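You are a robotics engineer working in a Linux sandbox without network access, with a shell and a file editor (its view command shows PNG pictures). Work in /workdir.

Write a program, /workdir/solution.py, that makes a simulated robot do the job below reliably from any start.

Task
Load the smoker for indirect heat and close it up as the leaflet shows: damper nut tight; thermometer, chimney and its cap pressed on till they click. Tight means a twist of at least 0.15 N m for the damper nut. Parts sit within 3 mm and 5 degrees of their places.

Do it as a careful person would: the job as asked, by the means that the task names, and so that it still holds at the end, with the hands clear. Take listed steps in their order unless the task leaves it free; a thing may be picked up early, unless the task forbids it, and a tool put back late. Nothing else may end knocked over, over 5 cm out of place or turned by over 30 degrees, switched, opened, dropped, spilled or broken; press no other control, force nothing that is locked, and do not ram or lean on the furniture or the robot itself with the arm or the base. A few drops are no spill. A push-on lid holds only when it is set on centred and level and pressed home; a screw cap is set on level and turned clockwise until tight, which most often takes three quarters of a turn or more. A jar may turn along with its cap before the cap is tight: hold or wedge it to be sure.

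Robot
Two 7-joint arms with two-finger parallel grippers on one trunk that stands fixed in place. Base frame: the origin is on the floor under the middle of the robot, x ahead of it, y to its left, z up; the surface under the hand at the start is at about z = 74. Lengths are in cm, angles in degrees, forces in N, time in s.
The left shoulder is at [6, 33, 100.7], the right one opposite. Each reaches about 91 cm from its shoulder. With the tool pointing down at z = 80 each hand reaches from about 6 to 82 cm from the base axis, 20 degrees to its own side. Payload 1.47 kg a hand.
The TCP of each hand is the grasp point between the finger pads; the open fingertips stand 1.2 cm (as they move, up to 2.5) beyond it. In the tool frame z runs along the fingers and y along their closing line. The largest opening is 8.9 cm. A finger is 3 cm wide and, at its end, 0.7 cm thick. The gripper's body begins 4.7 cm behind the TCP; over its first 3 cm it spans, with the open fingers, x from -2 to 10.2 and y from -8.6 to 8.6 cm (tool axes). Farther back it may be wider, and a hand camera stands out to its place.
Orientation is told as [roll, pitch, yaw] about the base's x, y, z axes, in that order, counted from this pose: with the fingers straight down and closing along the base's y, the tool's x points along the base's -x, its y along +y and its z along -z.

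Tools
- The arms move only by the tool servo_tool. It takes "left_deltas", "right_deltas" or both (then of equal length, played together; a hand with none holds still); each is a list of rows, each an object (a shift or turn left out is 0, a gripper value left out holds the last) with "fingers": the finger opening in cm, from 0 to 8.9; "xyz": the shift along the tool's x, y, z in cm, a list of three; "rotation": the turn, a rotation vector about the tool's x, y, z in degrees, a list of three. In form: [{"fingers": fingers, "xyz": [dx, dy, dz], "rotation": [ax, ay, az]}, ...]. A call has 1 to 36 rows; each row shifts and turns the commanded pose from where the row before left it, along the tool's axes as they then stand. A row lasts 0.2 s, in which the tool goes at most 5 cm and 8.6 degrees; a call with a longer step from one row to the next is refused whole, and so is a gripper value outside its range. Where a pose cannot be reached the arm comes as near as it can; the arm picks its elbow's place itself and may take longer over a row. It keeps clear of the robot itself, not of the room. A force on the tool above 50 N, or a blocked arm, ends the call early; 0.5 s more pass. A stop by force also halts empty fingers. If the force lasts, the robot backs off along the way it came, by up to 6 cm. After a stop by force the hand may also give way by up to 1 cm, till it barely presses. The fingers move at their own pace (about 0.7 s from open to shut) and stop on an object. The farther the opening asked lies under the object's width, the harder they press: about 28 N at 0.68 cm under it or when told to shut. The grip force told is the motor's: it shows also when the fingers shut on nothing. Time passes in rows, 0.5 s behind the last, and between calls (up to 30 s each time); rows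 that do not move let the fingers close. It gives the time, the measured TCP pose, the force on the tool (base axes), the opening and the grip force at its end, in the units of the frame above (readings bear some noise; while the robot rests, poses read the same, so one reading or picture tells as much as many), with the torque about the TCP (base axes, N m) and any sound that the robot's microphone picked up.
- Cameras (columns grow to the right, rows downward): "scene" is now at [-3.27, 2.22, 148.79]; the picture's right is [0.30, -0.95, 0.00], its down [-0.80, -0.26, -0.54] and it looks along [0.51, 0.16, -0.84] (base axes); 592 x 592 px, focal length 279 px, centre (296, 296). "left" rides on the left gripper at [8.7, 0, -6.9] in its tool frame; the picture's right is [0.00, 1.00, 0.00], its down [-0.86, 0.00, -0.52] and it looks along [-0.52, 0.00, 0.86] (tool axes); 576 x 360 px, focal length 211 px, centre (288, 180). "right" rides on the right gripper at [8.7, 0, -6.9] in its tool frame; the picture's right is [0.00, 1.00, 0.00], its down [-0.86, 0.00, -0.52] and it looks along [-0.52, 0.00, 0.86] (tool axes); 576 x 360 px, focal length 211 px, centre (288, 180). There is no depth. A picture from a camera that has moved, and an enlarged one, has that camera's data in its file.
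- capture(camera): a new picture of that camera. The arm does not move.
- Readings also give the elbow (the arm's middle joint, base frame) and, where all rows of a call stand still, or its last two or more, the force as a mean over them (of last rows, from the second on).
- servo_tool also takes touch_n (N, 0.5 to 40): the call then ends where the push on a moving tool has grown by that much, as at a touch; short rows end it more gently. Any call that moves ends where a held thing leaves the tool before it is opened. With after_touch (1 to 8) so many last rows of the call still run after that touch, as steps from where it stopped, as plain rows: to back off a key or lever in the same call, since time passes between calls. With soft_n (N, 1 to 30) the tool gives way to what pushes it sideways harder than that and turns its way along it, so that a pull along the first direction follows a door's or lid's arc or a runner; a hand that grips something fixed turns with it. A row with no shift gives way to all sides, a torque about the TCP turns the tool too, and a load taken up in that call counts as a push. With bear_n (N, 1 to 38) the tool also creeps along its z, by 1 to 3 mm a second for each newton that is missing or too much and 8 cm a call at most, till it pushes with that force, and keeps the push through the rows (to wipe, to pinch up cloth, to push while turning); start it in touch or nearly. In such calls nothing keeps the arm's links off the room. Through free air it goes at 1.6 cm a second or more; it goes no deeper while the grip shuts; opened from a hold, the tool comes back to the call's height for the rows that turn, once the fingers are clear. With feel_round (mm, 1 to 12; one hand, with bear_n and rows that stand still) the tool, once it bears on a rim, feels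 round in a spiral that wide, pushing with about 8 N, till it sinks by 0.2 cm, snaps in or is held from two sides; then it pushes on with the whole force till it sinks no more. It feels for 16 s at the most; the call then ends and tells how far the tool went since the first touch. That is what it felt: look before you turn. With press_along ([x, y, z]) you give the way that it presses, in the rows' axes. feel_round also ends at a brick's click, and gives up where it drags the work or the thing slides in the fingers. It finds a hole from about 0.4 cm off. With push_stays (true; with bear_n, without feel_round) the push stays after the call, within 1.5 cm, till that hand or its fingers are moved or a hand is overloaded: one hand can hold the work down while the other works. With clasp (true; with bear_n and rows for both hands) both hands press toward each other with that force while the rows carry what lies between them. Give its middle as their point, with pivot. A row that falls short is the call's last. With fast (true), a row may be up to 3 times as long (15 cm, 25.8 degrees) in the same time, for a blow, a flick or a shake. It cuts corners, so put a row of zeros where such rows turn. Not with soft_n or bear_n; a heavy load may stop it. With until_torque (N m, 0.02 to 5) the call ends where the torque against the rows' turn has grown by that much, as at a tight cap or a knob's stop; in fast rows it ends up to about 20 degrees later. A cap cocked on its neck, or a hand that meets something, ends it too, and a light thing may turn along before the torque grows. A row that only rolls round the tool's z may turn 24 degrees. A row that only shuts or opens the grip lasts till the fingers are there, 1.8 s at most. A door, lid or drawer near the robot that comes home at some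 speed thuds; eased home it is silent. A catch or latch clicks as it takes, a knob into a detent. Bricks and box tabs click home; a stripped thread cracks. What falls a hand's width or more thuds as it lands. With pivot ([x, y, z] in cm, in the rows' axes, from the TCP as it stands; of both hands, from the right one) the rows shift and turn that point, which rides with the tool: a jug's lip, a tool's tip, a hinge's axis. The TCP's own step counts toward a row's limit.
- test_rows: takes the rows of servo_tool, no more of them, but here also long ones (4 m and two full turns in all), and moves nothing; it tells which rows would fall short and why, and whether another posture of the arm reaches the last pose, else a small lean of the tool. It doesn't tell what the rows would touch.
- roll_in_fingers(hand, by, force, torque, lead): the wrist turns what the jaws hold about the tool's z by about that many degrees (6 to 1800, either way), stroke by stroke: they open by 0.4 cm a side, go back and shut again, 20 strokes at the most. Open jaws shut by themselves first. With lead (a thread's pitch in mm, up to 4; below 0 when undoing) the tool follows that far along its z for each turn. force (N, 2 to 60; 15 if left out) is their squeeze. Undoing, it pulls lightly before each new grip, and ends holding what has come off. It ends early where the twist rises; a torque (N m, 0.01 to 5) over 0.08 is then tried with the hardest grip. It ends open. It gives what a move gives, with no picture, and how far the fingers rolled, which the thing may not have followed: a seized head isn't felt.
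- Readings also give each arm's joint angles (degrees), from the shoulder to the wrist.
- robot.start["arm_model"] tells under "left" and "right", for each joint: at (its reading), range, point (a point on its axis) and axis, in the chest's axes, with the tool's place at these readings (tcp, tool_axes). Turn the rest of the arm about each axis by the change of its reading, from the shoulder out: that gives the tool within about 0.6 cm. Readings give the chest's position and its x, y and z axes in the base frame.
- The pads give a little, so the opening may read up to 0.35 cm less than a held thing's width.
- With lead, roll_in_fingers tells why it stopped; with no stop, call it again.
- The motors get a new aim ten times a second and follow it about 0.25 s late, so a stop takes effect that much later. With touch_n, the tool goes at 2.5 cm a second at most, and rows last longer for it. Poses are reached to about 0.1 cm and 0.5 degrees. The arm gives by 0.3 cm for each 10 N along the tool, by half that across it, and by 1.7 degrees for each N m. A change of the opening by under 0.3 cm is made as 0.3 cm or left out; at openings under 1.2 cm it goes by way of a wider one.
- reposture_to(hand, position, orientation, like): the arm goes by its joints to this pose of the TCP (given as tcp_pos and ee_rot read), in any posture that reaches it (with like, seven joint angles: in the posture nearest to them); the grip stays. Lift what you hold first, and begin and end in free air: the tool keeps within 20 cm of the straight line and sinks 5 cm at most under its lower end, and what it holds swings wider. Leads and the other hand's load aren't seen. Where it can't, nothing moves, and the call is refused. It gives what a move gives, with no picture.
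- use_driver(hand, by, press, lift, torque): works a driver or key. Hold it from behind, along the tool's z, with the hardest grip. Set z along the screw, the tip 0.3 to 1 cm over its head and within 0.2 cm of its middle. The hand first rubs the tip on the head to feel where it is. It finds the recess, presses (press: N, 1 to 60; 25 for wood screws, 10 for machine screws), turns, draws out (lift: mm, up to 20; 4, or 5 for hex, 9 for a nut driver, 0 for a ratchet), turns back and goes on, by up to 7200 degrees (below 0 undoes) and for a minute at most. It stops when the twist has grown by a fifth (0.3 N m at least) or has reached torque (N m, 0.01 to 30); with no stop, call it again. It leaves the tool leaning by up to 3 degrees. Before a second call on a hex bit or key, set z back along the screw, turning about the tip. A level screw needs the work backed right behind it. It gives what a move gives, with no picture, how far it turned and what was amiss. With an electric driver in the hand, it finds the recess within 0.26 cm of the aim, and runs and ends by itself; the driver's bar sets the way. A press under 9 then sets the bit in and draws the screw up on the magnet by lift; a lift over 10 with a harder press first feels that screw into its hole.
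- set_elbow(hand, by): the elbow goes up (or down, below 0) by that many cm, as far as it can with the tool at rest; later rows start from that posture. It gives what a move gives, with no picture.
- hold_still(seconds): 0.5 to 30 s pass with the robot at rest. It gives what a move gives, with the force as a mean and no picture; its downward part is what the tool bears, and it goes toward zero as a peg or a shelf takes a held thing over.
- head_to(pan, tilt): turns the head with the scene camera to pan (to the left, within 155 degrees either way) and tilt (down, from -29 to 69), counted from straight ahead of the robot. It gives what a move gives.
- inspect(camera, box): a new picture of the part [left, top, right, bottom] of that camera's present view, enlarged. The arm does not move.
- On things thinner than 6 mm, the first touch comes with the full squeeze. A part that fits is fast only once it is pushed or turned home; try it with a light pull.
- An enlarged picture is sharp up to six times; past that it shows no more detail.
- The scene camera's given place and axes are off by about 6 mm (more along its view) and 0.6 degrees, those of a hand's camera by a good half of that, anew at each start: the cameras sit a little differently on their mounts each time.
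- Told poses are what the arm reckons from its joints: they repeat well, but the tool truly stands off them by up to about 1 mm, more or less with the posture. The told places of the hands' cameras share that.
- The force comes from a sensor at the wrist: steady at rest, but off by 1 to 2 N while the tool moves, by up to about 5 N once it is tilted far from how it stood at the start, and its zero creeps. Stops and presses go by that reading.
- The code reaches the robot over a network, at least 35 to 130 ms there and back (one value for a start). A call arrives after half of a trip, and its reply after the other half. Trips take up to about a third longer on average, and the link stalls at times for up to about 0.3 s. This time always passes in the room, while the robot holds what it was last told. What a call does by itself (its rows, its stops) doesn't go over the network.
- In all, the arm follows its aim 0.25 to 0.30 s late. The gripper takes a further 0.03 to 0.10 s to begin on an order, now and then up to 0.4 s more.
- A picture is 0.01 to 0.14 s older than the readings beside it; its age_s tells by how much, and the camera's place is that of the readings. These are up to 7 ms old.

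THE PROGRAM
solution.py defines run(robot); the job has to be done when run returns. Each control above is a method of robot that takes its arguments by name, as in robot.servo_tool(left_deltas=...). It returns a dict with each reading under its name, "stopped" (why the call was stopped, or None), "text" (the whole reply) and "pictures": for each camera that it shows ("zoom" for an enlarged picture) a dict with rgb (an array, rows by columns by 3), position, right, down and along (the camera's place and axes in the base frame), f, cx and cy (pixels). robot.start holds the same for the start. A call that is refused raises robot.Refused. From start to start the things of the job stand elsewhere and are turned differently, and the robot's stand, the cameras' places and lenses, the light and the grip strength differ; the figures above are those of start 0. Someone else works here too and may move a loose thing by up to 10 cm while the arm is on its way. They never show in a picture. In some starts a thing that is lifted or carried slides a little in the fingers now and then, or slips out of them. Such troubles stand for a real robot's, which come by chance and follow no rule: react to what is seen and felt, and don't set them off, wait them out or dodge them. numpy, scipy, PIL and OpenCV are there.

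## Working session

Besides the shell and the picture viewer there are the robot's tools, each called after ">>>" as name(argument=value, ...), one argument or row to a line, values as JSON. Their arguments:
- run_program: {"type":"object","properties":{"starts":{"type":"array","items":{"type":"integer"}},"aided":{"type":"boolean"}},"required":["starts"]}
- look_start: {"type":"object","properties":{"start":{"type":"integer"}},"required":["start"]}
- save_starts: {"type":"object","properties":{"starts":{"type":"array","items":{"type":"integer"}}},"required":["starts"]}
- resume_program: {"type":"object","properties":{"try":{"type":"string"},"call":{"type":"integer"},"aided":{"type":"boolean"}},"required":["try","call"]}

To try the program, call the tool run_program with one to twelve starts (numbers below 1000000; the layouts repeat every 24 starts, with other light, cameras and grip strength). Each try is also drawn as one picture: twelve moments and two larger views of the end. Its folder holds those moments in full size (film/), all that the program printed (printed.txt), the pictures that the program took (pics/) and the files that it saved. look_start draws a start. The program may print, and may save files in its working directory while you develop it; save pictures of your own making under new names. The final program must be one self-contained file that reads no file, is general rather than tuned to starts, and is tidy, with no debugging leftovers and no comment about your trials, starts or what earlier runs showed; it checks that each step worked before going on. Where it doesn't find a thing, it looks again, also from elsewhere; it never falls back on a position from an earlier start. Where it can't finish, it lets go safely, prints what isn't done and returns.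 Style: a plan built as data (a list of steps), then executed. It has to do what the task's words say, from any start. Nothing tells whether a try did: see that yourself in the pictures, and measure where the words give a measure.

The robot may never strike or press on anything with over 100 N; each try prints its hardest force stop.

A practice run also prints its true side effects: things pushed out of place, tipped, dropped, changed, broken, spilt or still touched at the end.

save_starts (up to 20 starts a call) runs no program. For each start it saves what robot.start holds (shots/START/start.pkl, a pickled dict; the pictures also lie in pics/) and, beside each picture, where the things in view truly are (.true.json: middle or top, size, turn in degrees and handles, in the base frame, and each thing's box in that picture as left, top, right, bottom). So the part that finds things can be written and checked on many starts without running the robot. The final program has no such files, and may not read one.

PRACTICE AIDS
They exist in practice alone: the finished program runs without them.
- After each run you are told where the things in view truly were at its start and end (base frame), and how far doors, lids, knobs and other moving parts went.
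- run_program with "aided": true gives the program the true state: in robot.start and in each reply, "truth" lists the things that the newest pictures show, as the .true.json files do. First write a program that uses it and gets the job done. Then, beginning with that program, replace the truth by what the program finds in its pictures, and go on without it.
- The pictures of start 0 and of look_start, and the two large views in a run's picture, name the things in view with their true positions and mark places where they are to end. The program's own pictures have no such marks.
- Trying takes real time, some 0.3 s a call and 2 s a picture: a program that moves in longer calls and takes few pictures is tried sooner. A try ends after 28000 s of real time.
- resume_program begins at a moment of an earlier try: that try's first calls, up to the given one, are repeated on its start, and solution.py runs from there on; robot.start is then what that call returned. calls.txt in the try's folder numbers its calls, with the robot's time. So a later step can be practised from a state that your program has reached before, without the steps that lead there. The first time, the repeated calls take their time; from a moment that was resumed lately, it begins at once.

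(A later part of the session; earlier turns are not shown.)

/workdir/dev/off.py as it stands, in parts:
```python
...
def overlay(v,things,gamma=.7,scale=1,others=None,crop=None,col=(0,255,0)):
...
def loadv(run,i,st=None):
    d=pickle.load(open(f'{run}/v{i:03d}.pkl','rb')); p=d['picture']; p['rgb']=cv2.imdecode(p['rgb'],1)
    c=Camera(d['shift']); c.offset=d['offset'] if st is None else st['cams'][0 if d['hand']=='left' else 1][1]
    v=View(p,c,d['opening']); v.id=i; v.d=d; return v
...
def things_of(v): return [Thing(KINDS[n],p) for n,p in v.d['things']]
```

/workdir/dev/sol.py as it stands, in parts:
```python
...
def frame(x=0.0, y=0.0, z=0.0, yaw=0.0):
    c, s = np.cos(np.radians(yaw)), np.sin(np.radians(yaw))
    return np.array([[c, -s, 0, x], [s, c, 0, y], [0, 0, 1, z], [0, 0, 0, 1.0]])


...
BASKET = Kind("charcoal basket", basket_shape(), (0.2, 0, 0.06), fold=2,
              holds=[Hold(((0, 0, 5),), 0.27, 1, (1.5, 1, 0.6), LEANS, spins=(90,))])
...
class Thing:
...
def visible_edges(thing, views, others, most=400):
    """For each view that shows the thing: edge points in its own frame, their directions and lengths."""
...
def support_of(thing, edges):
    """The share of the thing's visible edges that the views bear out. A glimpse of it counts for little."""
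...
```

```bash
cd /workdir; awk '/== step 11/{f=1} /== step 12/{f=0} f' runs/027_start36/log.txt | cut -c1-215 | sed 's/ J\[.*\] e[0-9]*//'; awk '/== step 1 /{f=1} /== step 2 /{f=0} f' runs/027_start37/log.txt | cut -c1-230 | sed 's/ J\[.*\] e[0-9]*//' | grep -v "^   c.* l [0-9]*  p" | head -40
```

```text
== step 11 put the drip pan in its place call 375 t 485.8 real 761
   c377 492s l 25  p[26.1,52.17,109.98] r[0.3,0.0,99.8] F[0.3,0.0,0.4] T[-0.01,0.03,0.01] w2.88 g0.1  
   c379 496s r 19  p[36.87,-24.85,88.05] r[-0.1,1.1,-100.3] F[0.3,-0.1,0.2] T[0.02,0.03,-0.01] w8.88 g0.0  
   c382 500s r 14  p[41.35,-27.25,87.27] r[-0.1,-10.6,-179.6] F[0.1,0.7,-0.3] T[-0.1,0.01,0.01] w8.88 g0.1  
  refit v125,126 drip pan s0.77 n6 at[ 36.34 -27.27  76.08] yaw 1.2 tilt 0.0 d[-0.07  0.02 -0.  ] | truth d[ 0.04 -0.07 -0.02] yaw 1.0 tilt 0
  choose 0.1s drip pan [ 36.34 -27.27  76.08] yaw 1 tilt 0 sup 0.77 right cost 0.65 open 2.1 drop 0.00 tilts 5/5/0 tip[ 5.11 -0.    1.9 ] to [56.71  1.96 76.9 ]
   c387 505s r 19  p[41.7,-27.17,85.44] r[-5.2,-0.2,-88.9] F[0.2,0.5,-0.1] T[-0.07,0.03,-0.01] w2.07 g0.1  
  refit v127 drip pan s0.91 n6 at[ 36.35 -27.27  76.08] yaw 1.3 tilt 0.0 d[0. 0. 0.] | truth d[ 0.05 -0.07 -0.02] yaw 1.0 tilt 0
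   c389 508s r 12 {'touch_n': 4} p[41.63,-27.23,80.82] r[-4.9,0.3,-88.9] F[0.7,0.4,0.0] T[-0.06,0.09,-0.01] w2.07 g0.1  
  refit v128 drip pan s0.86 n6 at[ 36.35 -27.26  76.08] yaw 1.3 tilt 0.0 d[-0.    0.01  0.  ] | truth d[ 0.05 -0.06 -0.02] yaw 1.0 tilt 0
   c391 510s r 7 {'touch_n': 4} p[41.75,-27.13,78.38] r[-4.9,-0.3,-88.8] F[0.3,0.3,0.1] T[-0.04,0.03,-0.01] w2.07 g0.0  
   c392 512s r 2  p[41.71,-27.13,78.4] r[-5.0,-0.2,-88.8] F[-0.1,0.3,0.3] T[-0.06,0.12,0.03] w0.28 g25.2  
   c394 513s r 3  p[41.74,-27.13,79.36] r[-4.8,-0.2,-88.9] F[0.3,0.5,-0.7] T[-0.08,-0.01,-0.01] w0.28 g25.2  
   c395 514s r 3  p[41.72,-27.17,82.36] r[-4.8,-0.3,-88.8] F[0.4,0.4,-0.7] T[-0.06,0.01,-0.02] w0.28 g25.2  
  load v130 drip pan at[ 0.   -5.1   2.77] s0.76  | true[ 0.11 -5.02  2.77] tilt 1 (est 0)
   c398 519s r 22  p[56.72,7.39,91.49] r[-4.6,0.0,-0.3] F[0.5,0.3,0.0] T[0.02,0.06,-0.01] w0.28 g24.9  
  load v131 drip pan at[ 0.   -5.1   2.77] s0.76  | true[ 0.09 -5.06  2.78] tilt 1 (est 0)
   c400 520s r 2  p[56.75,7.27,91.55] r[-4.6,0.0,-0.3] F[0.4,0.1,-0.4] T[0.04,0.04,-0.01] w0.28 g24.7  
   c401 522s r 7 {'touch_n': 3} p[56.79,7.23,88.77] r[-5.1,0.0,-0.3] F[0.3,0.1,-0.8] T[0.03,0.05,-0.01] w0.28 g25.0  
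  load v132 drip pan at[ 0.   -5.1   2.77] s0.85  | true[ 0.13 -4.97  2.83] tilt 1 (est 0)
   c403 530s r 36 {'touch_n': 3} p[56.66,7.46,82.99] r[-5.0,0.0,-0.3] F[0.5,0.0,-0.8] T[0.05,0.06,-0.02] w0.28 g25.3  
   c404 533s r 13 {'touch_n': 3} p[56.77,7.52,81.28] r[-5.2,-0.2,-0.3] F[0.6,0.3,0.3] T[-0.09,0.01,-0.02] w0.28 g25.4 row 13 (right hand): TOUCH 
   c405 535s r 2  p[56.64,7.5,81.3] r[-5.2,-0.2,-0.3] F[0.6,0.3,0.0] T[-0.04,0.09,-0.03] w1.4 g0.1  
   c406 536s r 4  p[56.71,7.51,83.26] r[-5.2,-0.2,-0.3] F[0.6,0.0,0.0] T[0.01,0.09,-0.02] w1.4 g0.1  
   c407 537s r 4  p[56.72,7.5,89.31] r[-5.2,-0.2,-0.3] F[0.4,0.1,0.1] T[-0.01,0.06,-0.02] w1.4 g0.0  
  refit v133 drip pan s0.90 n1 at[56.67  2.2  78.98] yaw -90.2 tilt 0.0 d[-0.08  0.01 -0.  ] | truth d[ 0.07  0.   -0.02] yaw 90.0 tilt 0
   c410 540s r 8  p[54.36,3.0,90.93] r[0.1,1.4,-19.9] F[0.3,0.1,0.0] T[-0.01,0.04,-0.02] w8.88 g0.0  
   c413 545s r 20  p[56.18,1.69,91.25] r[0.1,16.0,-140.4] F[0.3,-0.2,0.5] T[0.01,0.04,0.0] w8.88 g0.1  
  refit v133,134,135 drip pan s0.89 n3 at[56.67  2.25 78.99] yaw -90.5 tilt 0.0 d[0.   0.05 0.  ] | truth d[ 0.07  0.05 -0.01] yaw 90.0 tilt 0
  refit v133,134,135 drip pan s0.93 n6 at[56.67  2.25 78.99] yaw -90.5 tilt 0.0 d[0. 0. 0.] | truth d[ 0.07  0.05 -0.01] yaw 90.0 tilt 0
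The drip pan is 0.29 cm and 0.1 degrees off its place.
  TRUE offset drip pan [-0.26 -0.12  0.  ] yaw 1 tilt 0
== step 1 put the charcoal basket in its place call 33 t 39.0 real 108
  refit v17,18 charcoal basket s0.72 n6 at[29.   50.41 76.96] yaw -1.2 tilt 0.0 d[-0.01  0.01 -0.  ] | truth d[ 0.    0.01 -0.04] yaw -1.0 tilt 0
  choose 0.2s charcoal basket [29.   50.41 76.96] yaw -1 tilt 0 sup 0.72 left cost 0.29 open 2.1 drop 0.00 tilts 0/0/0 tip[0.  0.  3.5] to [47.34 15.82 76.9 ]
  refit v19 charcoal basket s0.72 n6 at[28.99 50.42 76.96] yaw -1.2 tilt 0.0 d[-0.01  0.01 -0.  ] | truth d[-0.01  0.02 -0.04] yaw -1.0 tilt 0
   c45 84s l 12 {'touch_n': 4} p[29.03,50.35,82.57] r[0.1,0.0,-91.3] F[-0.2,0.2,0.7] T[-0.02,-0.05,0.0] w2.05 g0.1  
  refit v20 charcoal basket s0.73 n6 at[28.99 50.43 76.96] yaw -1.2 tilt 0.0 d[-0.01  0.01 -0.  ] | truth d[-0.01  0.03 -0.04] yaw -1.0 tilt 0
   c47 86s l 7 {'touch_n': 4} p[28.94,50.42,79.98] r[0.0,0.0,-90.8] F[-0.2,0.2,0.4] T[-0.02,-0.04,0.0] w2.05 g0.0  
  load v22 charcoal basket at[0.01 0.   3.01] s0.82  | true[-0.01 -0.01  2.99] tilt 0 (est 0)
  load v23 charcoal basket at[-0.   -0.01  3.63] s0.45 SLID d[-0.01 -0.01  0.62] r[-0.1 -0.8 -0.1] | true[-0.02  0.03  3.54] tilt 0 (est 1)
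   c57 98s l 7 {'touch_n': 3} p[47.21,15.84,91.11] r[-0.1,0.7,-177.7] F[-0.1,0.2,-1.6] T[-0.02,-0.03,0.0] w0.27 g25.3  
  load v24 charcoal basket at[-0.   -0.01  3.63] s0.91  | true[0.   0.04 3.57] tilt 0 (est 1)
   c60 107s l 36 {'touch_n': 3} p[47.42,15.8,85.36] r[-0.1,0.7,-177.7] F[-0.1,0.2,-1.6] T[-0.03,-0.03,0.0] w0.27 g25.8  
   c61 111s l 14 {'touch_n': 3} p[47.45,15.83,83.57] r[-0.1,0.6,-177.7] F[0.1,0.4,-1.2] T[-0.05,0.04,-0.01] w0.27 g25.6 row 14 (left hand): TOUCH 
  refit v25 charcoal basket s0.76 n1 at[47.69 15.81 79.86] yaw -87.7 tilt 0.0 d[ 0.21 -0.04  0.  ] | truth d[ 0.19  0.01 -0.04] yaw -88.0 tilt 0
  refit v25,26,27 charcoal basket s0.70 n3 at[47.7  15.81 79.86] yaw -87.7 tilt 0.0 d[0.   0.01 0.  ] | truth d[ 0.2   0.01 -0.04] yaw -88.0 tilt 0
  refit v25,26,27 charcoal basket s0.71 n6 at[47.7  15.81 79.86] yaw -87.7 tilt 0.0 d[0. 0. 0.] | truth d[ 0.2   0.01 -0.04] yaw -88.0 tilt 0
The charcoal basket is 0.36 cm and 0.1 degrees off its place.
  TRUE offset charcoal basket [-0.06  0.14  0.  ] yaw 0 tilt 0
Trying to put the charcoal basket in its place: the charcoal basket is off its place.
== step 1 put the charcoal basket in its place call 71 t 121.1 real 216
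  refit v28,29 firebox s0.58 n6 at[47.73  6.29 81.44] yaw -87.6 tilt 0.0 d[-0.01  0.   -0.  ] | truth d[0.03 0.09 0.09] yaw -88.0 tilt 0
  refit v30,31 charcoal basket s0.67 n6 at[47.66 15.81 79.86] yaw -87.7 tilt 0.0 d[-0.03 -0.01 -0.  ] | truth d[ 0.16  0.01 -0.04] yaw -88.0 tilt 0
  choose 0.1s charcoal basket [47.66 15.81 79.86] yaw -88 tilt 0 sup 0.67 left cost 0.00 open 2.1 drop 0.00 tilts 0/0/0 tip[0.  0.  3.5] to [47.32 15.82 76.9 ]
  refit v32 charcoal basket s0.80 n6 at[47.68 15.81 79.86] yaw -87.7 tilt 0.0 d[0.02 0.   0.  ] | truth d[ 0.18  0.01 -0.04] yaw -88.0 tilt 0
   c89 141s l 12 {'touch_n': 4} p[47.71,15.79,85.33] r[0.2,0.0,-177.6] F[0.0,0.0,0.5] T[0.0,0.0,0.01] w2.05 g0.0  
  refit v33 charcoal basket s0.80 n6 at[47.68 15.81 79.86] yaw -87.7 tilt 0.0 d[0. 0. 0.] | truth d[ 0.18  0.01 -0.04] yaw -88.0 tilt 0
   c91 144s l 7 {'touch_n': 4} p[47.74,15.79,82.93] r[-0.3,-0.1,-177.5] F[0.0,0.0,0.3] T[0.0,-0.01,0.01] w2.05 g0.0  
  load v35 charcoal basket at[-0.04  0.    3.05] s0.79  | true[-0.15 -0.    3.01] tilt 0 (est 0)
  load v36 charcoal basket at[-0.04  0.    3.05] s0.83  | true[-0.26  0.03  3.01] tilt 0 (est 0)
   c100 152s l 9 {'touch_n': 3} p[47.37,15.86,90.46] r[0.1,-0.1,-177.6] F[0.1,0.1,-1.6] T[-0.02,0.0,0.0] w0.27 g25.8  
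  load v37 charcoal basket at[-0.04  0.    3.05] s0.91  | true[-0.19  0.05  2.94] tilt 0 (est 0)
   c102 160s l 36 {'touch_n': 3} p[47.4,15.88,84.73] r[-0.3,-0.1,-177.6] F[-0.2,0.2,-1.8] T[-0.04,-0.04,0.01] w0.27 g25.2  
   c103 164s l 14 {'touch_n': 3} p[47.38,15.86,82.9] r[-0.3,-0.1,-177.6] F[-0.2,0.1,-1.8] T[-0.02,-0.03,0.01] w0.27 g25.3 row 14 (left hand): TOUCH 
  refit v38 charcoal basket s0.76 n1 at[47.34 15.87 79.86] yaw -87.6 tilt 0.0 d[0. 0. 0.] | truth d[ 0.14  0.07 -0.04] yaw -88.0 tilt 0
The charcoal basket is 0.06 cm and 0.0 degrees off its place.
  TRUE offset charcoal basket [-0.07 -0.16  0.  ] yaw 0 tilt 0
```

```bash
cd /workdir; awk '/== step 27/{f=1} f' runs/027_start24/log.txt | grep -v "^   c" | cut -c1-330 | head -70; awk '/== step 0/{f=1} /== step 1 /{f=0} f' runs/027_start35/log.txt | grep -v "^   c" | cut -c1-250 | grep -v "  fit\|refit" | head -30
```

```text
== step 27 put the chimney pipe in its place call 881 t 1495.1 real 2280
  refit v255,256 lid s0.84 n2 at[50.36 12.91 90.65] yaw -90.1 tilt 0.0 d[-0.04  0.03  0.  ] | truth d[-0.04  0.01 -0.05] yaw -90.0 tilt 0
  freely v[257, 258, 259] 2.3s chimney pipe [83.48 54.21 75.95] yaw 143 tilt 90 sup 0.68 
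  choose 0.2s chimney pipe [83.48 54.21 75.95] yaw 143 tilt 90 sup 0.68 left cost 6.07 open 5.7 drop 0.00 tilts 53/38/180 tip[-0.43  0.    2.26] to [54.35  4.1  97.  ]
  refit v260 chimney pipe s0.79 n4 at[83.48 54.23 75.95] yaw 143.2 tilt 90.0 d[-0.    0.02 -0.  ]
  refit v261 chimney pipe s0.78 n5 at[83.44 54.27 75.95] yaw 143.3 tilt 90.0 d[-0.04  0.04  0.  ]
  load v263 chimney pipe at[0.54 0.   2.48] s0.75 
  refit v264,266,265 firebox s0.80 n6 at[50.5  10.65 81.44] yaw -89.9 tilt 0.0 d[ 0. -0.  0.] | truth d[-0.    0.05  0.09] yaw -90.0 tilt 0
  search 1 least 0.55 1.5s: 
  search 1 least 0.43 1.6s: 
  search 1 least 0.33 1.5s: 
  hunt v[264, 265, 266] 3.6s: 
  fit v267,268,269,270,271,272,273,274,275,276,277,278,279,280,281,282 bench sup 0.71 at[56.44 12.07 96.  ] yaw 0.0 tilt 0.0 d[-0.06  0.03  0.  ] r[-0.   0.  -0.1]
  refit v274,268,273,267 firebox s0.78 n6 at[50.5  10.62 81.44] yaw -90.0 tilt 0.0 d[-0.   -0.02  0.  ] | truth d[-0.    0.02  0.09] yaw -90.0 tilt 0
  refit v278,276,272,277 fittings board s0.73 n6 at[ 63.65 -22.2   75.5 ] yaw -93.8 tilt 0.0 d[-0.01 -0.01  0.  ]
  refit v276,278,275,277 chimney cap s0.75 n6 at[ 65.31 -10.82  76.6 ] yaw 1.4 tilt 0.0 d[-0.01  0.01 -0.  ]
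  search 1 least 0.55 2.3s: chimney pipe [66.97 47.37 75.95] yaw 79 tilt 90 sup 0.64
  fit v267,268,269,270,271,272,273,274,275,276,277,278,279,280,281,282 firebox sup 0.71 at[50.5  10.63 81.44] yaw -90.0 tilt 0.0 d[-0.  0.  0.] r[-0.  0. -0.] | truth d[-0.    0.03  0.09] yaw -90.0 tilt 0
  fit v274,2,268,8,264,273 firebox sup 0.69 at[50.5  10.63 81.44] yaw -90.0 tilt 0.0 d[0.   0.01 0.  ] r[-0.  0.  0.] | truth d[-0.    0.03  0.09] yaw -90.0 tilt 0
  fit v278,12,276,272,6,277 fittings board sup 0.72 at[ 63.67 -22.2   75.5 ] yaw -93.8 tilt 0.0 d[ 0.02 -0.    0.  ] r[-0.  0.  0.]
  fit v280,282,270,279,281 chimney pipe sup 0.64 at[66.97 47.37 75.95] yaw 78.6 tilt 90.0 d[-0. -0. -0.] r[-0. -0.  0.]
  fit v10,276,278,12,8,9 chimney cap sup 0.73 at[ 65.33 -10.83  76.6 ] yaw 1.8 tilt 0.0 d[ 0.02 -0.01 -0.  ] r[-0.   0.   0.4]
Trying to put the chimney pipe in its place: the chimney pipe left the fingers.
== step 27 put the chimney pipe in its place call 963 t 1628.2 real 2485
  refit v283,284 lid s0.83 n4 at[50.4  12.9  90.65] yaw -90.1 tilt 0.0 d[ 0.04  0.02 -0.  ] | truth d[ 0.    0.   -0.05] yaw -90.0 tilt 0
  freely v[285, 286, 287] 2.4s chimney pipe [66.94 47.2  75.95] yaw -101 tilt 90 sup 0.65 
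  choose 0.1s chimney pipe [66.94 47.2  75.95] yaw -101 tilt 90 sup 0.65 None
  choose 0.3s chimney pipe [66.94 47.2  75.95] yaw -101 tilt 90 sup 0.65 left cost 5.05 open 5.7 drop 0.00 tilts 22/67/180 tip[-1.11 -0.    2.16] to [30.44  0.04 79.31]
  refit v288 chimney pipe s0.74 n4 at[66.94 47.21 75.95] yaw -101.2 tilt 90.0 d[-0.    0.01 -0.  ]
  refit v289 chimney pipe s0.84 n5 at[66.99 47.41 75.95] yaw -101.1 tilt 90.0 d[ 0.05  0.21 -0.  ]
  load v291 chimney pipe at[-0.8  -0.    1.54] s0.82 
  load v292 chimney pipe at[-0.8  -0.    1.54] s0.80 
  refit v293 chimney pipe s0.75 n1 at[30.25 -0.06 76.66] yaw 87.9 tilt 180.0 d[-0.19 -0.1  -0.  ]
  freely v[294, 295, 296] 2.4s chimney pipe [30.33 -0.01 76.44] yaw 91 tilt 0 sup 0.78 
  choose 1.0s chimney pipe [30.33 -0.01 76.44] yaw 91 tilt 0 sup 0.78 left cost 0.00 open 5.7 drop 0.00 tilts 0/0/0 tip[0.  0.  2.4] to [54.39  4.1  91.7 ]
  refit v297 chimney pipe s0.79 n4 at[30.32 -0.01 76.44] yaw 92.4 tilt 0.1 d[-0.01 -0.01  0.  ]
  refit v298 chimney pipe s0.85 n5 at[30.32 -0.01 76.44] yaw 92.5 tilt 0.1 d[-0.  0.  0.]
  load v300 chimney pipe at[-0.01  0.    2.22] s0.72 
  load v301 chimney pipe at[-0.01  0.    2.22] s0.79 
  load v302 chimney pipe at[-0.01  0.    2.22] s0.85 
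  refit v303 chimney pipe s0.82 n1 at[54.39  4.09 94.35] yaw -90.1 tilt 0.0 d[0. 0. 0.]
The chimney pipe is 0.01 cm and 0.0 degrees off its place.
== step 28 stand the chimney pipe the right way up call 1035 t 1741.9 real 2644
  freely v[304, 305, 306] 2.3s chimney cap [ 65.32 -10.81  76.6 ] yaw -5 tilt 0 sup 0.76 
  choose 0.2s chimney cap [ 65.32 -10.81  76.6 ] yaw -5 tilt 0 sup 0.76 right cost 0.33 open 6.5 drop 0.00 tilts 0/0/0 tip[0.   0.   1.35] to [54.39  4.1  96.04]
  refit v307 chimney cap s0.81 n4 at[ 65.32 -10.81  76.6 ] yaw -5.5 tilt 0.0 d[-0.  0. -0.]
  refit v308 chimney cap s0.79 n5 at[ 65.32 -10.8   76.6 ] yaw -5.3 tilt 0.0 d[-0.  0. -0.]
  load v310 chimney cap at[-0.07  0.    1.91] s0.79 
  load v311 chimney cap at[-0.07  0.    1.91] s0.77 
  load v312 chimney cap at[-0.07  0.    1.91] s0.70 
  refit v313 chimney cap s0.94 n1 at[54.41  4.13 97.84] yaw -90.3 tilt 0.0 d[ 0.03 -0.05 -0.  ]
The chimney cap is 0.04 cm and 0.0 degrees off its place.
  choose 0.2s chimney cap [54.41  4.13 97.84] yaw -90 tilt 0 sup 0.94 left cost 0.00 open 6.5 drop 0.00 tilts 0/0/0 tip[0.   0.   1.35] to [30.44  0.04 74.01]
  refit v314 chimney cap s0.95 n2 at[54.38  4.07 97.84] yaw -90.6 tilt 0.0 d[-0.03 -0.05  0.  ]
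  refit v315 chimney cap s0.91 n3 at[54.38  4.08 97.84] yaw -90.8 tilt 0.0 d[-0.    0.01  0.  ]
  load v317 chimney cap at[-0.    0.    1.91] s0.87 
  load v318 chimney cap at[-0.    0.    1.91] s0.91 
  refit v319 chimney cap s0.91 n1 at[30.56  0.06 75.81] yaw -90.1 tilt 0.0 d[ 0.12  0.02 -0.  ]
The chimney cap stood 2.66 cm over the chimney pipe.
Trying to stand the chimney pipe the right way up: it is upside down.
== step 27 put the chimney pipe in its place call 1109 t 1877.3 real 2818
  freely v[320, 321, 322] 1.6s chimney pipe [54.41  4.02 94.28] yaw -116 tilt 180 sup 0.82 
  choose 0.6s chimney pipe [54.41  4.02 94.28] yaw -116 tilt 180 sup 0.82 None
  choose 0.7s chimney pipe [54.41  4.02 94.28] yaw -116 tilt 180 sup 0.82 right cost 3.97 open 5.7 drop 0.00 tilts 30/60/90 tip[-0.25  0.25  2.31] to [ 40.32 -11.82  75.96]
  refit v323 chimney pipe s0.89 n4 at[54.42  4.03 94.28] yaw -113.9 tilt 179.8 d[ 0.01  0.01 -0.  ]
  refit v324 chimney pipe s0.62 n5 at[54.43  4.04 94.28] yaw -115.5 tilt 179.8 d[0. 0. 0.]
  load v326 chimney pipe at[ 0.47 -0.    2.56] s0.87 
  load v327 chimney pipe at[ 0.43 -0.    2.56] s0.68 SLID d[-0.04 -0.    0.  ] r[-0.3  0.3  0.1]
  refit v328 chimney pipe s0.70 n1 at[ 38.45 -10.3   75.96] yaw 0.7 tilt 90.0 d[ 0.   -0.35 -0.  ]
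  freely v[329, 330, 331] 1.6s chimney pipe [ 38.52 -10.34  75.95] yaw -44 tilt 90 sup 0.63 
== step 0 find the parts call 0 t 0 real 0
  search 2 least 0.55 5.1s: lid [52.05 35.06 79.15] yaw -89 tilt 0 sup 0.79; firebox [50.53  0.69 81.44] yaw -90 tilt 0 sup 0.55
  search 7 least 0.55 8.1s: drip pan [ 32.68 -35.16  76.08] yaw 0 tilt 0 sup 0.81; hickory stick [33.19  0.12 75.18] yaw 159 tilt 0 sup 0.76; brisket [ 29.72 -18.02  76.  ] yaw 165 tilt 0 sup 0.74; cooking grate [ 50.82 -32.01  75.92] yaw 91 tilt 0 s
  search 1 least 0.55 0.7s: heat baffle [ 37.   -14.09  77.17] yaw -0 tilt 0 sup 0.74
  search 12 least 0.55 8.4s: briquette [37.14 11.47 75.4 ] yaw 1 tilt 0 sup 0.92; briquette [36.23 17.82 75.4 ] yaw 70 tilt 0 sup 0.90; briquette [31.85 27.35 75.4 ] yaw 4 tilt 0 sup 0.89; briquette [67.22 29.26 75.4 ] yaw -1 tilt 0 sup 0.88; briquet
  search 4 least 0.43 6.0s: thermometer [ 75.77 -32.32  75.55] yaw -0 tilt 0 sup 0.55; grease cup [74.38 16.68 76.25] yaw -2 tilt 0 sup 0.52; chimney cap [ 70.43 -39.37  76.15] yaw 2 tilt 66 sup 0.50
  search 1 least 0.33 2.0s: 
  hunt v[1, 2, 3, 4, 5, 6, 7, 8, 9, 10, 11, 12, 13, 14, 15, 16] 6.3s: chimney pipe [ 35.43 -38.23  76.9 ] yaw -91 tilt 70 sup 0.56; chimney pipe [32.8  46.73 78.91] yaw -178 tilt 73 sup 0.55; chimney pipe [ 32.7  -30.35  77.61] yaw 177 tilt 73 sup 0.
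  freely v[17, 18, 19] 1.5s chimney pipe [ 35.02 -38.19  76.56] yaw -6 tilt 84 sup 0.37 
  freely v[20, 21, 22] 2.1s chimney pipe [33.34 46.53 78.59] yaw 174 tilt 124 sup 0.33 
  freely v[23, 24, 25] 1.6s chimney pipe [ 33.01 -29.85  77.34] yaw -89 tilt 79 sup 0.35 
  search 1 least 0.55 1.9s: 
  search 1 least 0.43 1.8s: 
  search 1 least 0.33 1.9s: 
  hunt v[26, 27, 28, 29, 30, 31, 32, 33, 34, 35, 36, 37, 38, 39, 40, 41] 7.0s: chimney pipe [85.11 31.79 75.89] yaw -86 tilt 89 sup 0.51; chimney pipe [85.11 31.79 75.89] yaw 93 tilt 91 sup 0.51; chimney pipe [85.11 31.79 75.89] yaw 93 tilt 91 sup 0.
  freely v[42, 43, 44] 2.0s chimney pipe [85.   31.78 75.95] yaw 94 tilt 90 sup 0.67 
```

```bash
cd /workdir/dev; cat > h4.py <<'EOF'
from off import *
V=[loadv('/workdir/runs/027_start37',i) for i in (25,26,27)]; T=things_of(V[1])
b=[t for t in T if t.kind is BASKET][0]; print(b.middle)
for dx in np.arange(-.35,.16,.05):
    t=Thing(BASKET,frame(dx)@b.pose); O=[o for o in T if o is not b]
    print(round(dx,2),[round(support_of(t,visible_edges(t,[v],O)),2) for v in V])
ims=[cv2.resize(overlay(v,[b],others=T,scale=3,crop=25),(660,800)) for v in V]
cv2.imwrite('/tmp/m.png',np.hstack(ims)[...,::-1])
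print([ (x['name'],x['centre'],x['yaw']) for x in V[1].d['truth'] if 'bask' in x['name'] or 'fireb' in x['name']],[v.camera.offset for v in V])
EOF
python h4.py
```

```text
[47.69 15.81 79.86]
-0.35 [np.float64(0.62), np.float64(0.61), np.float64(0.5)]
-0.3 [np.float64(0.64), np.float64(0.66), np.float64(0.52)]
-0.25 [np.float64(0.65), np.float64(0.69), np.float64(0.57)]
-0.2 [np.float64(0.68), np.float64(0.7), np.float64(0.64)]
-0.15 [np.float64(0.69), np.float64(0.69), np.float64(0.66)]
-0.1 [np.float64(0.72), np.float64(0.71), np.float64(0.65)]
-0.05 [np.float64(0.76), np.float64(0.72), np.float64(0.57)]
-0.0 [np.float64(0.78), np.float64(0.75), np.float64(0.52)]
0.05 [np.float64(0.74), np.float64(0.76), np.float64(0.48)]
0.1 [np.float64(0.7), np.float64(0.73), np.float64(0.51)]
0.15 [np.float64(0.69), np.float64(0.68), np.float64(0.52)]
[('smoker firebox', [47.7, 6.2, 80.1], -88.0), ('charcoal basket', [47.5, 15.8, 79.9], -88.0)] [array([-0.26,  0.04, -0.27,  0.06, -0.15, -0.07]), array([-0.26,  0.04, -0.27,  0.06, -0.15, -0.07]), array([-0.26,  0.04, -0.27,  0.06, -0.15, -0.07])]
```

View /tmp/m.png

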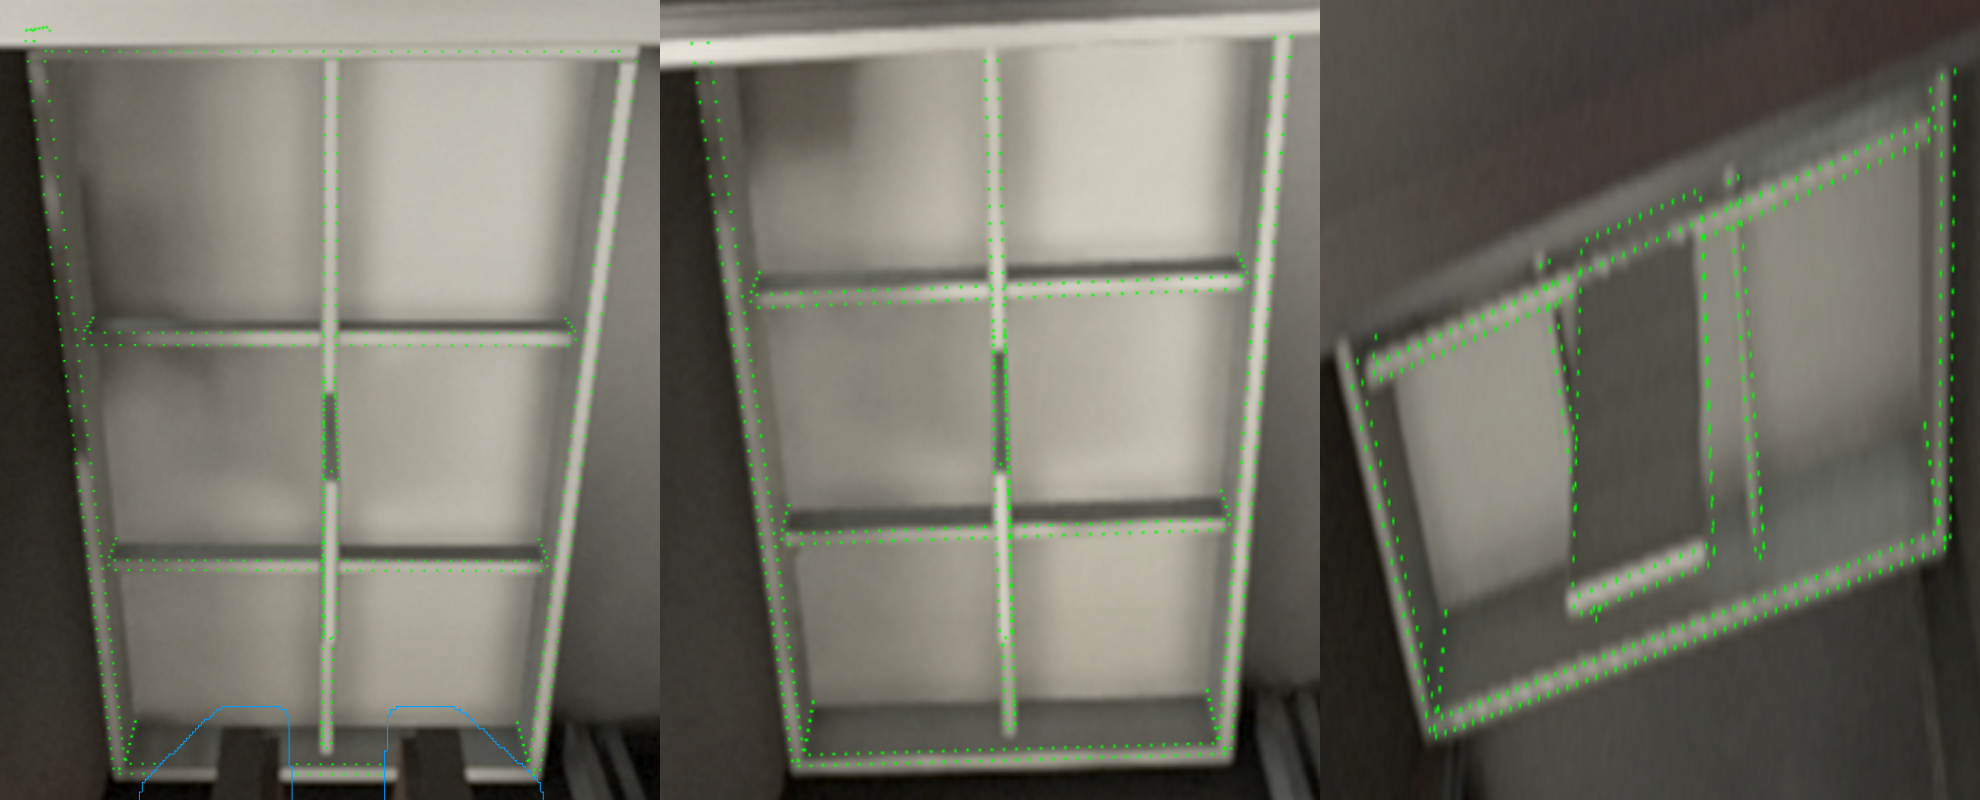

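```bash
cd /workdir; wc -l src/*.py; cat src/40_arm.py
```

```text
    28 src/00_head.py
   206 src/10_geometry.py
   265 src/20_models.py
   522 src/30_vision.py
   197 src/40_arm.py
   255 src/50_planning.py
   244 src/60_scene.py
   376 src/70_handling.py
   337 src/80_job.py
  2430 total
# --------------------------------------------------------------------------------------------- arm

class Lost(Setback):
    """The part has left the fingers."""


def pace(start, poses, step, angle):
    """Poses along straight lines through the given ones, at most a step and an angle apart."""
    paced = []
    for a, b in zip([start, *poses], poses):
        distance, turned = gap(a, b)
        count = max(int(np.ceil(max(distance / step, turned / angle) - 1e-6)), 1)
        paced += [between(a, b, (k + 1) / count) for k in range(count)]
    return paced


def rows_through(start, poses):
    motions = [motion_of(inverse(a) @ b) for a, b in zip([start, *poses], poses)]
    return [{"xyz": motion[:3].tolist(), "rotation": motion[3:].tolist()} for motion in motions]


AT_EASE = [10, -50, -30, 127, -23, 97, -95]


class Arm:
    """One arm with its gripper and camera. Both arms share the latest readings."""

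    def __init__(self, robot, name, readings):
        self.robot, self.name, self.side, self.readings = robot, name, HANDS[name], readings
        self.shoulder = np.add(readings["chest position"], (6, 33 * self.side, 0))
        self.camera = Camera(readings["pictures"][name]["position"] - (self.pose @ CAMERA_MOUNT)[:3, 3])
        self.load = None              # the thing in the fingers
        self.load_pose = None         # its pose in the tool frame

    def read(self, what):
        return self.readings[f"{self.name}_{what}"]

    @property
    def pose(self):
        pose = frame(*self.read("tcp_pos"))
        pose[:3, :3] = Rotation.from_euler("xyz", self.read("ee_rot"), degrees=True).as_matrix()
        return pose @ DOWN

    @property
    def opening(self):
        return max(self.read("grip_width"), 0.0)

    @property
    def load_points(self):
        return apply(self.load_pose, self.load.kind.shape.surface) if self.load else None

    def take(self, part, pose):
        """Notes that the fingers hold a part at a pose in the tool frame."""
        self.load, self.load_pose = part, pose
        part.pose, part.base, part.views = self.pose @ pose, None, ()

    def release(self):
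        self.load.trace, self.load = None, None

    def call(self, control, **arguments):
        try:
            reply = getattr(self.robot, control)(**arguments)
        except self.robot.Refused as refusal:
            raise Setback(f"the {self.name} arm refused: {refusal}") from refusal
        self.readings.update(reply)
        self.readings["clicks"] += any(sound in str(reply.get("heard")) for sound in ("snap", "click"))
        if self.load:
            self.load.pose = self.pose @ self.load_pose
        return reply

    def servo(self, rows, **options):
        """Plays the rows. Returns the reply of the call that was stopped, or else of the last."""
        for first in range(0, len(rows), 36):
            reply = self.call("servo_tool", **{f"{self.name}_deltas": rows[first:first + 36]}, **options)
            if reply["stopped"]:
                break
        if self.load and not self.grips():
            raise Lost(f"the {self.load.kind.name} left the fingers")
        return reply

    def grips(self):
        return self.opening > 0.12 and self.read("gripper_force") > 1

    def move(self, *poses, step=3.5, opening=None):
        """Moves through free air. Fingers that are to open do so at the end, and those that are to close do so first."""
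        rows = rows_through(self.pose, pace(self.pose, poses, step, 8.2)) + [{}]
        if opening is not None and abs(opening - self.opening) > 0.15:
            fingers = [{"fingers": float(opening)}, {}, {}]
            rows = fingers + rows if opening < self.opening else rows[:-1] + fingers
        reply = self.servo(rows)
        distance, angle = gap(self.pose, poses[-1])
        if reply["stopped"] or distance > 1 or angle > 4:
            raise Setback(f"the {self.name} arm did not get there: {reply['stopped'] or 'it fell short'}")

    def align(self, pose, within=0.07):
        """Moves a short way, as exactly as the arm can."""
        for _ in range(3):
            distance, angle = gap(self.pose, pose)
            if angle > 0.6:
                self.move(pose, step=1.5)
            elif distance > within:
                self.move(frame(*(pose - self.pose)[:3, 3]) @ self.pose, step=1.5)

    def feel_to(self, pose, force, step=0.4):
        """Moves toward a pose till something resists. Returns how far it then still is from it."""
        self.servo(rows_through(self.pose, pace(self.pose, [pose], step, 2)), touch_n=force)
        return length(pose[:3, 3] - self.pose[:3, 3])

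    def bear_down(self, force, rows=(), seconds=1.0, **options):
        """Presses straight down, through the rows and for some seconds more."""
        self.servo([*rows, *[{}] * round(seconds / 0.2)], bear_n=force, press_along=(-self.pose[2, :3]).tolist(), **options)

    def rub_to(self, pose, force):
        """Bears down with a force and slides, at the height it is at, to a pose that lies close by."""
        self.bear_down(force, seconds=0.6)
        level = raised(pose, self.pose[2, 3] - pose[2, 3])
        self.bear_down(force, rows_through(self.pose, pace(self.pose, [level], 0.1, 1.5)), 0.2)
        short = frame(*(pose - self.pose)[:2, 3])
        if length(short[:2, 3]) > 0.12:
            self.bear_down(force, rows_through(self.pose, pace(self.pose, [short @ self.pose], 0.1, 1.5)), 0.2)

    def rise(self, by):
        """Goes straight up from a press, after which the arm's aim still lies deeper than the tool."""
        height = self.pose[2, 3] + by
        for _ in range(4):
            if self.pose[2, 3] < height - 0.4:
                self.servo(rows_through(self.pose, pace(self.pose, [raised(self.pose, by)], 0.7, 8)) + [{}])

    def set_fingers(self, opening):
        self.servo([{"fingers": float(np.clip(opening, 0, 8.9))}, {}])

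    def unwind(self):
        """Brings the elbow back up where a long reach has left the arm in an awkward posture."""
        if self.read("elbow")[2] < 118 or np.abs(self.read("joint angles")[:3]).max() > 100:
            self.call("reposture_to", hand=self.name, position=self.read("tcp_pos"), orientation=self.read("ee_rot"), like=AT_EASE)

    def can_follow(self, poses):
        kept = [poses[i] for i in np.unique(np.linspace(len(poses) - 1, 0, 34).round().astype(int))]
        reply = self.call("test_rows", **{f"{self.name}_deltas": rows_through(self.pose, kept)})
        return f"{self.name} hand would fall short" not in reply

    def look(self, points=None):
        """A view from the hand, enlarged to the points if there are any."""
        box = np.array([0, 0, 576, 360])
        if points is not None:
            local = apply(inverse(self.pose @ CAMERA_MOUNT @ twist(self.camera.offset)), points)
            lens = self.robot.start["pictures"][self.name]
            pixels = np.clip(lens["f"] * local[:, :2] / np.maximum(local[:, 2:], 1) + box[2:] / 2, 0, box[2:])
            size = box[2:] * np.clip(((np.ptp(pixels, axis=0) + 16) / box[2:]).max(), 0.2, 1)
            corner = np.clip((pixels.min(0) + pixels.max(0) - size) / 2, 0, box[2:] - size)
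            box = np.r_[corner, corner + size].round().astype(int)
        if box[2] - box[0] > 520:
            picture = self.call("capture", camera=self.name)["pictures"][self.name]
        else:
            picture = self.call("inspect", camera=self.name, box=box.tolist())["pictures"]["zoom"]
        return View(picture, self.camera, self.opening)

    def look_at(self, thing):
        shape = thing.kind.shape
        return self.look(apply(thing.pose, shape.middle + 1.4 * (shape.hull - shape.middle)))

    def effort(self, poses):
        """What it takes the arm to go to each of the poses; infinity for those near its limits."""
        strain, turns = self.strain(poses), self.heading(poses)[0] - self.heading(self.pose)[0]
        ways = length(poses[:, :3, 3] - self.pose[:3, 3])
        return np.where(strain < 0.9, strain + ways / 60 + np.abs(turns) / 200, np.inf)

    def heading(self, poses):
        """The tool's yaw, counted within the range that the last joint can turn through."""
        out = poses[..., :3, 3] - 24.7 * poses[..., :3, 2] - self.shoulder
        azimuth = np.degrees(np.arctan2(out[..., 1], out[..., 0]))
        turned = self.side * (yaw_of(poses @ DOWN) - azimuth) % 360
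        return azimuth + self.side * turned, turned

    def forearm(self, poses):
        """Where the wrist joint lies from the shoulder, and by what angle the forearm dips toward it."""
        along = poses[..., :3, 2]
        back = self.shoulder - (poses[..., :3, 3] - 24.7 * along)
        out = 7.6 * unit(back - np.sum(back * along, axis=-1, keepdims=True) * along) - back
        reach = length(out)
        spread = np.arccos(np.clip((35.1 ** 2 + reach ** 2 - 29.8 ** 2) / (70.2 * reach), -1, 1))
        return out, np.degrees(spread - np.arcsin(out[..., 2] / reach)) + 12.7

    def links(self, poses):
        """Points in the middle of the wrist's motor and of the forearm, taken to hang low, as arrays of x, y and z."""
        out, dip = self.forearm(poses)
        back = unit(np.c_[-unit(out[:, :2]), np.tan(np.radians(np.clip(dip / 2, -80, 60)))])
        across = unit(np.cross(poses[:, :3, 2], back))
        return np.transpose(self.shoulder + out + [-5 * across, 5 * across, 0 * back, 7 * back, 14 * back, 21 * back])

    def strain(self, poses):
        """How hard the poses are for the arm: nothing when they are easy, 1 at the limit of what is safe."""
        along, (out, dip) = poses[..., :3, 2], self.forearm(poses)
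        reach = length(out)
        bend = np.degrees(np.arctan2(-along[..., 2], np.sum(along[..., :2] * unit(out[..., :2]), axis=-1))) - dip
        return np.max([np.zeros_like(reach), (reach - 56) / 7, (22 - reach) / 8, (15 - bend) / 40,
                       (np.abs(self.heading(poses)[1] - 176) - 125) / 42], axis=0)
```

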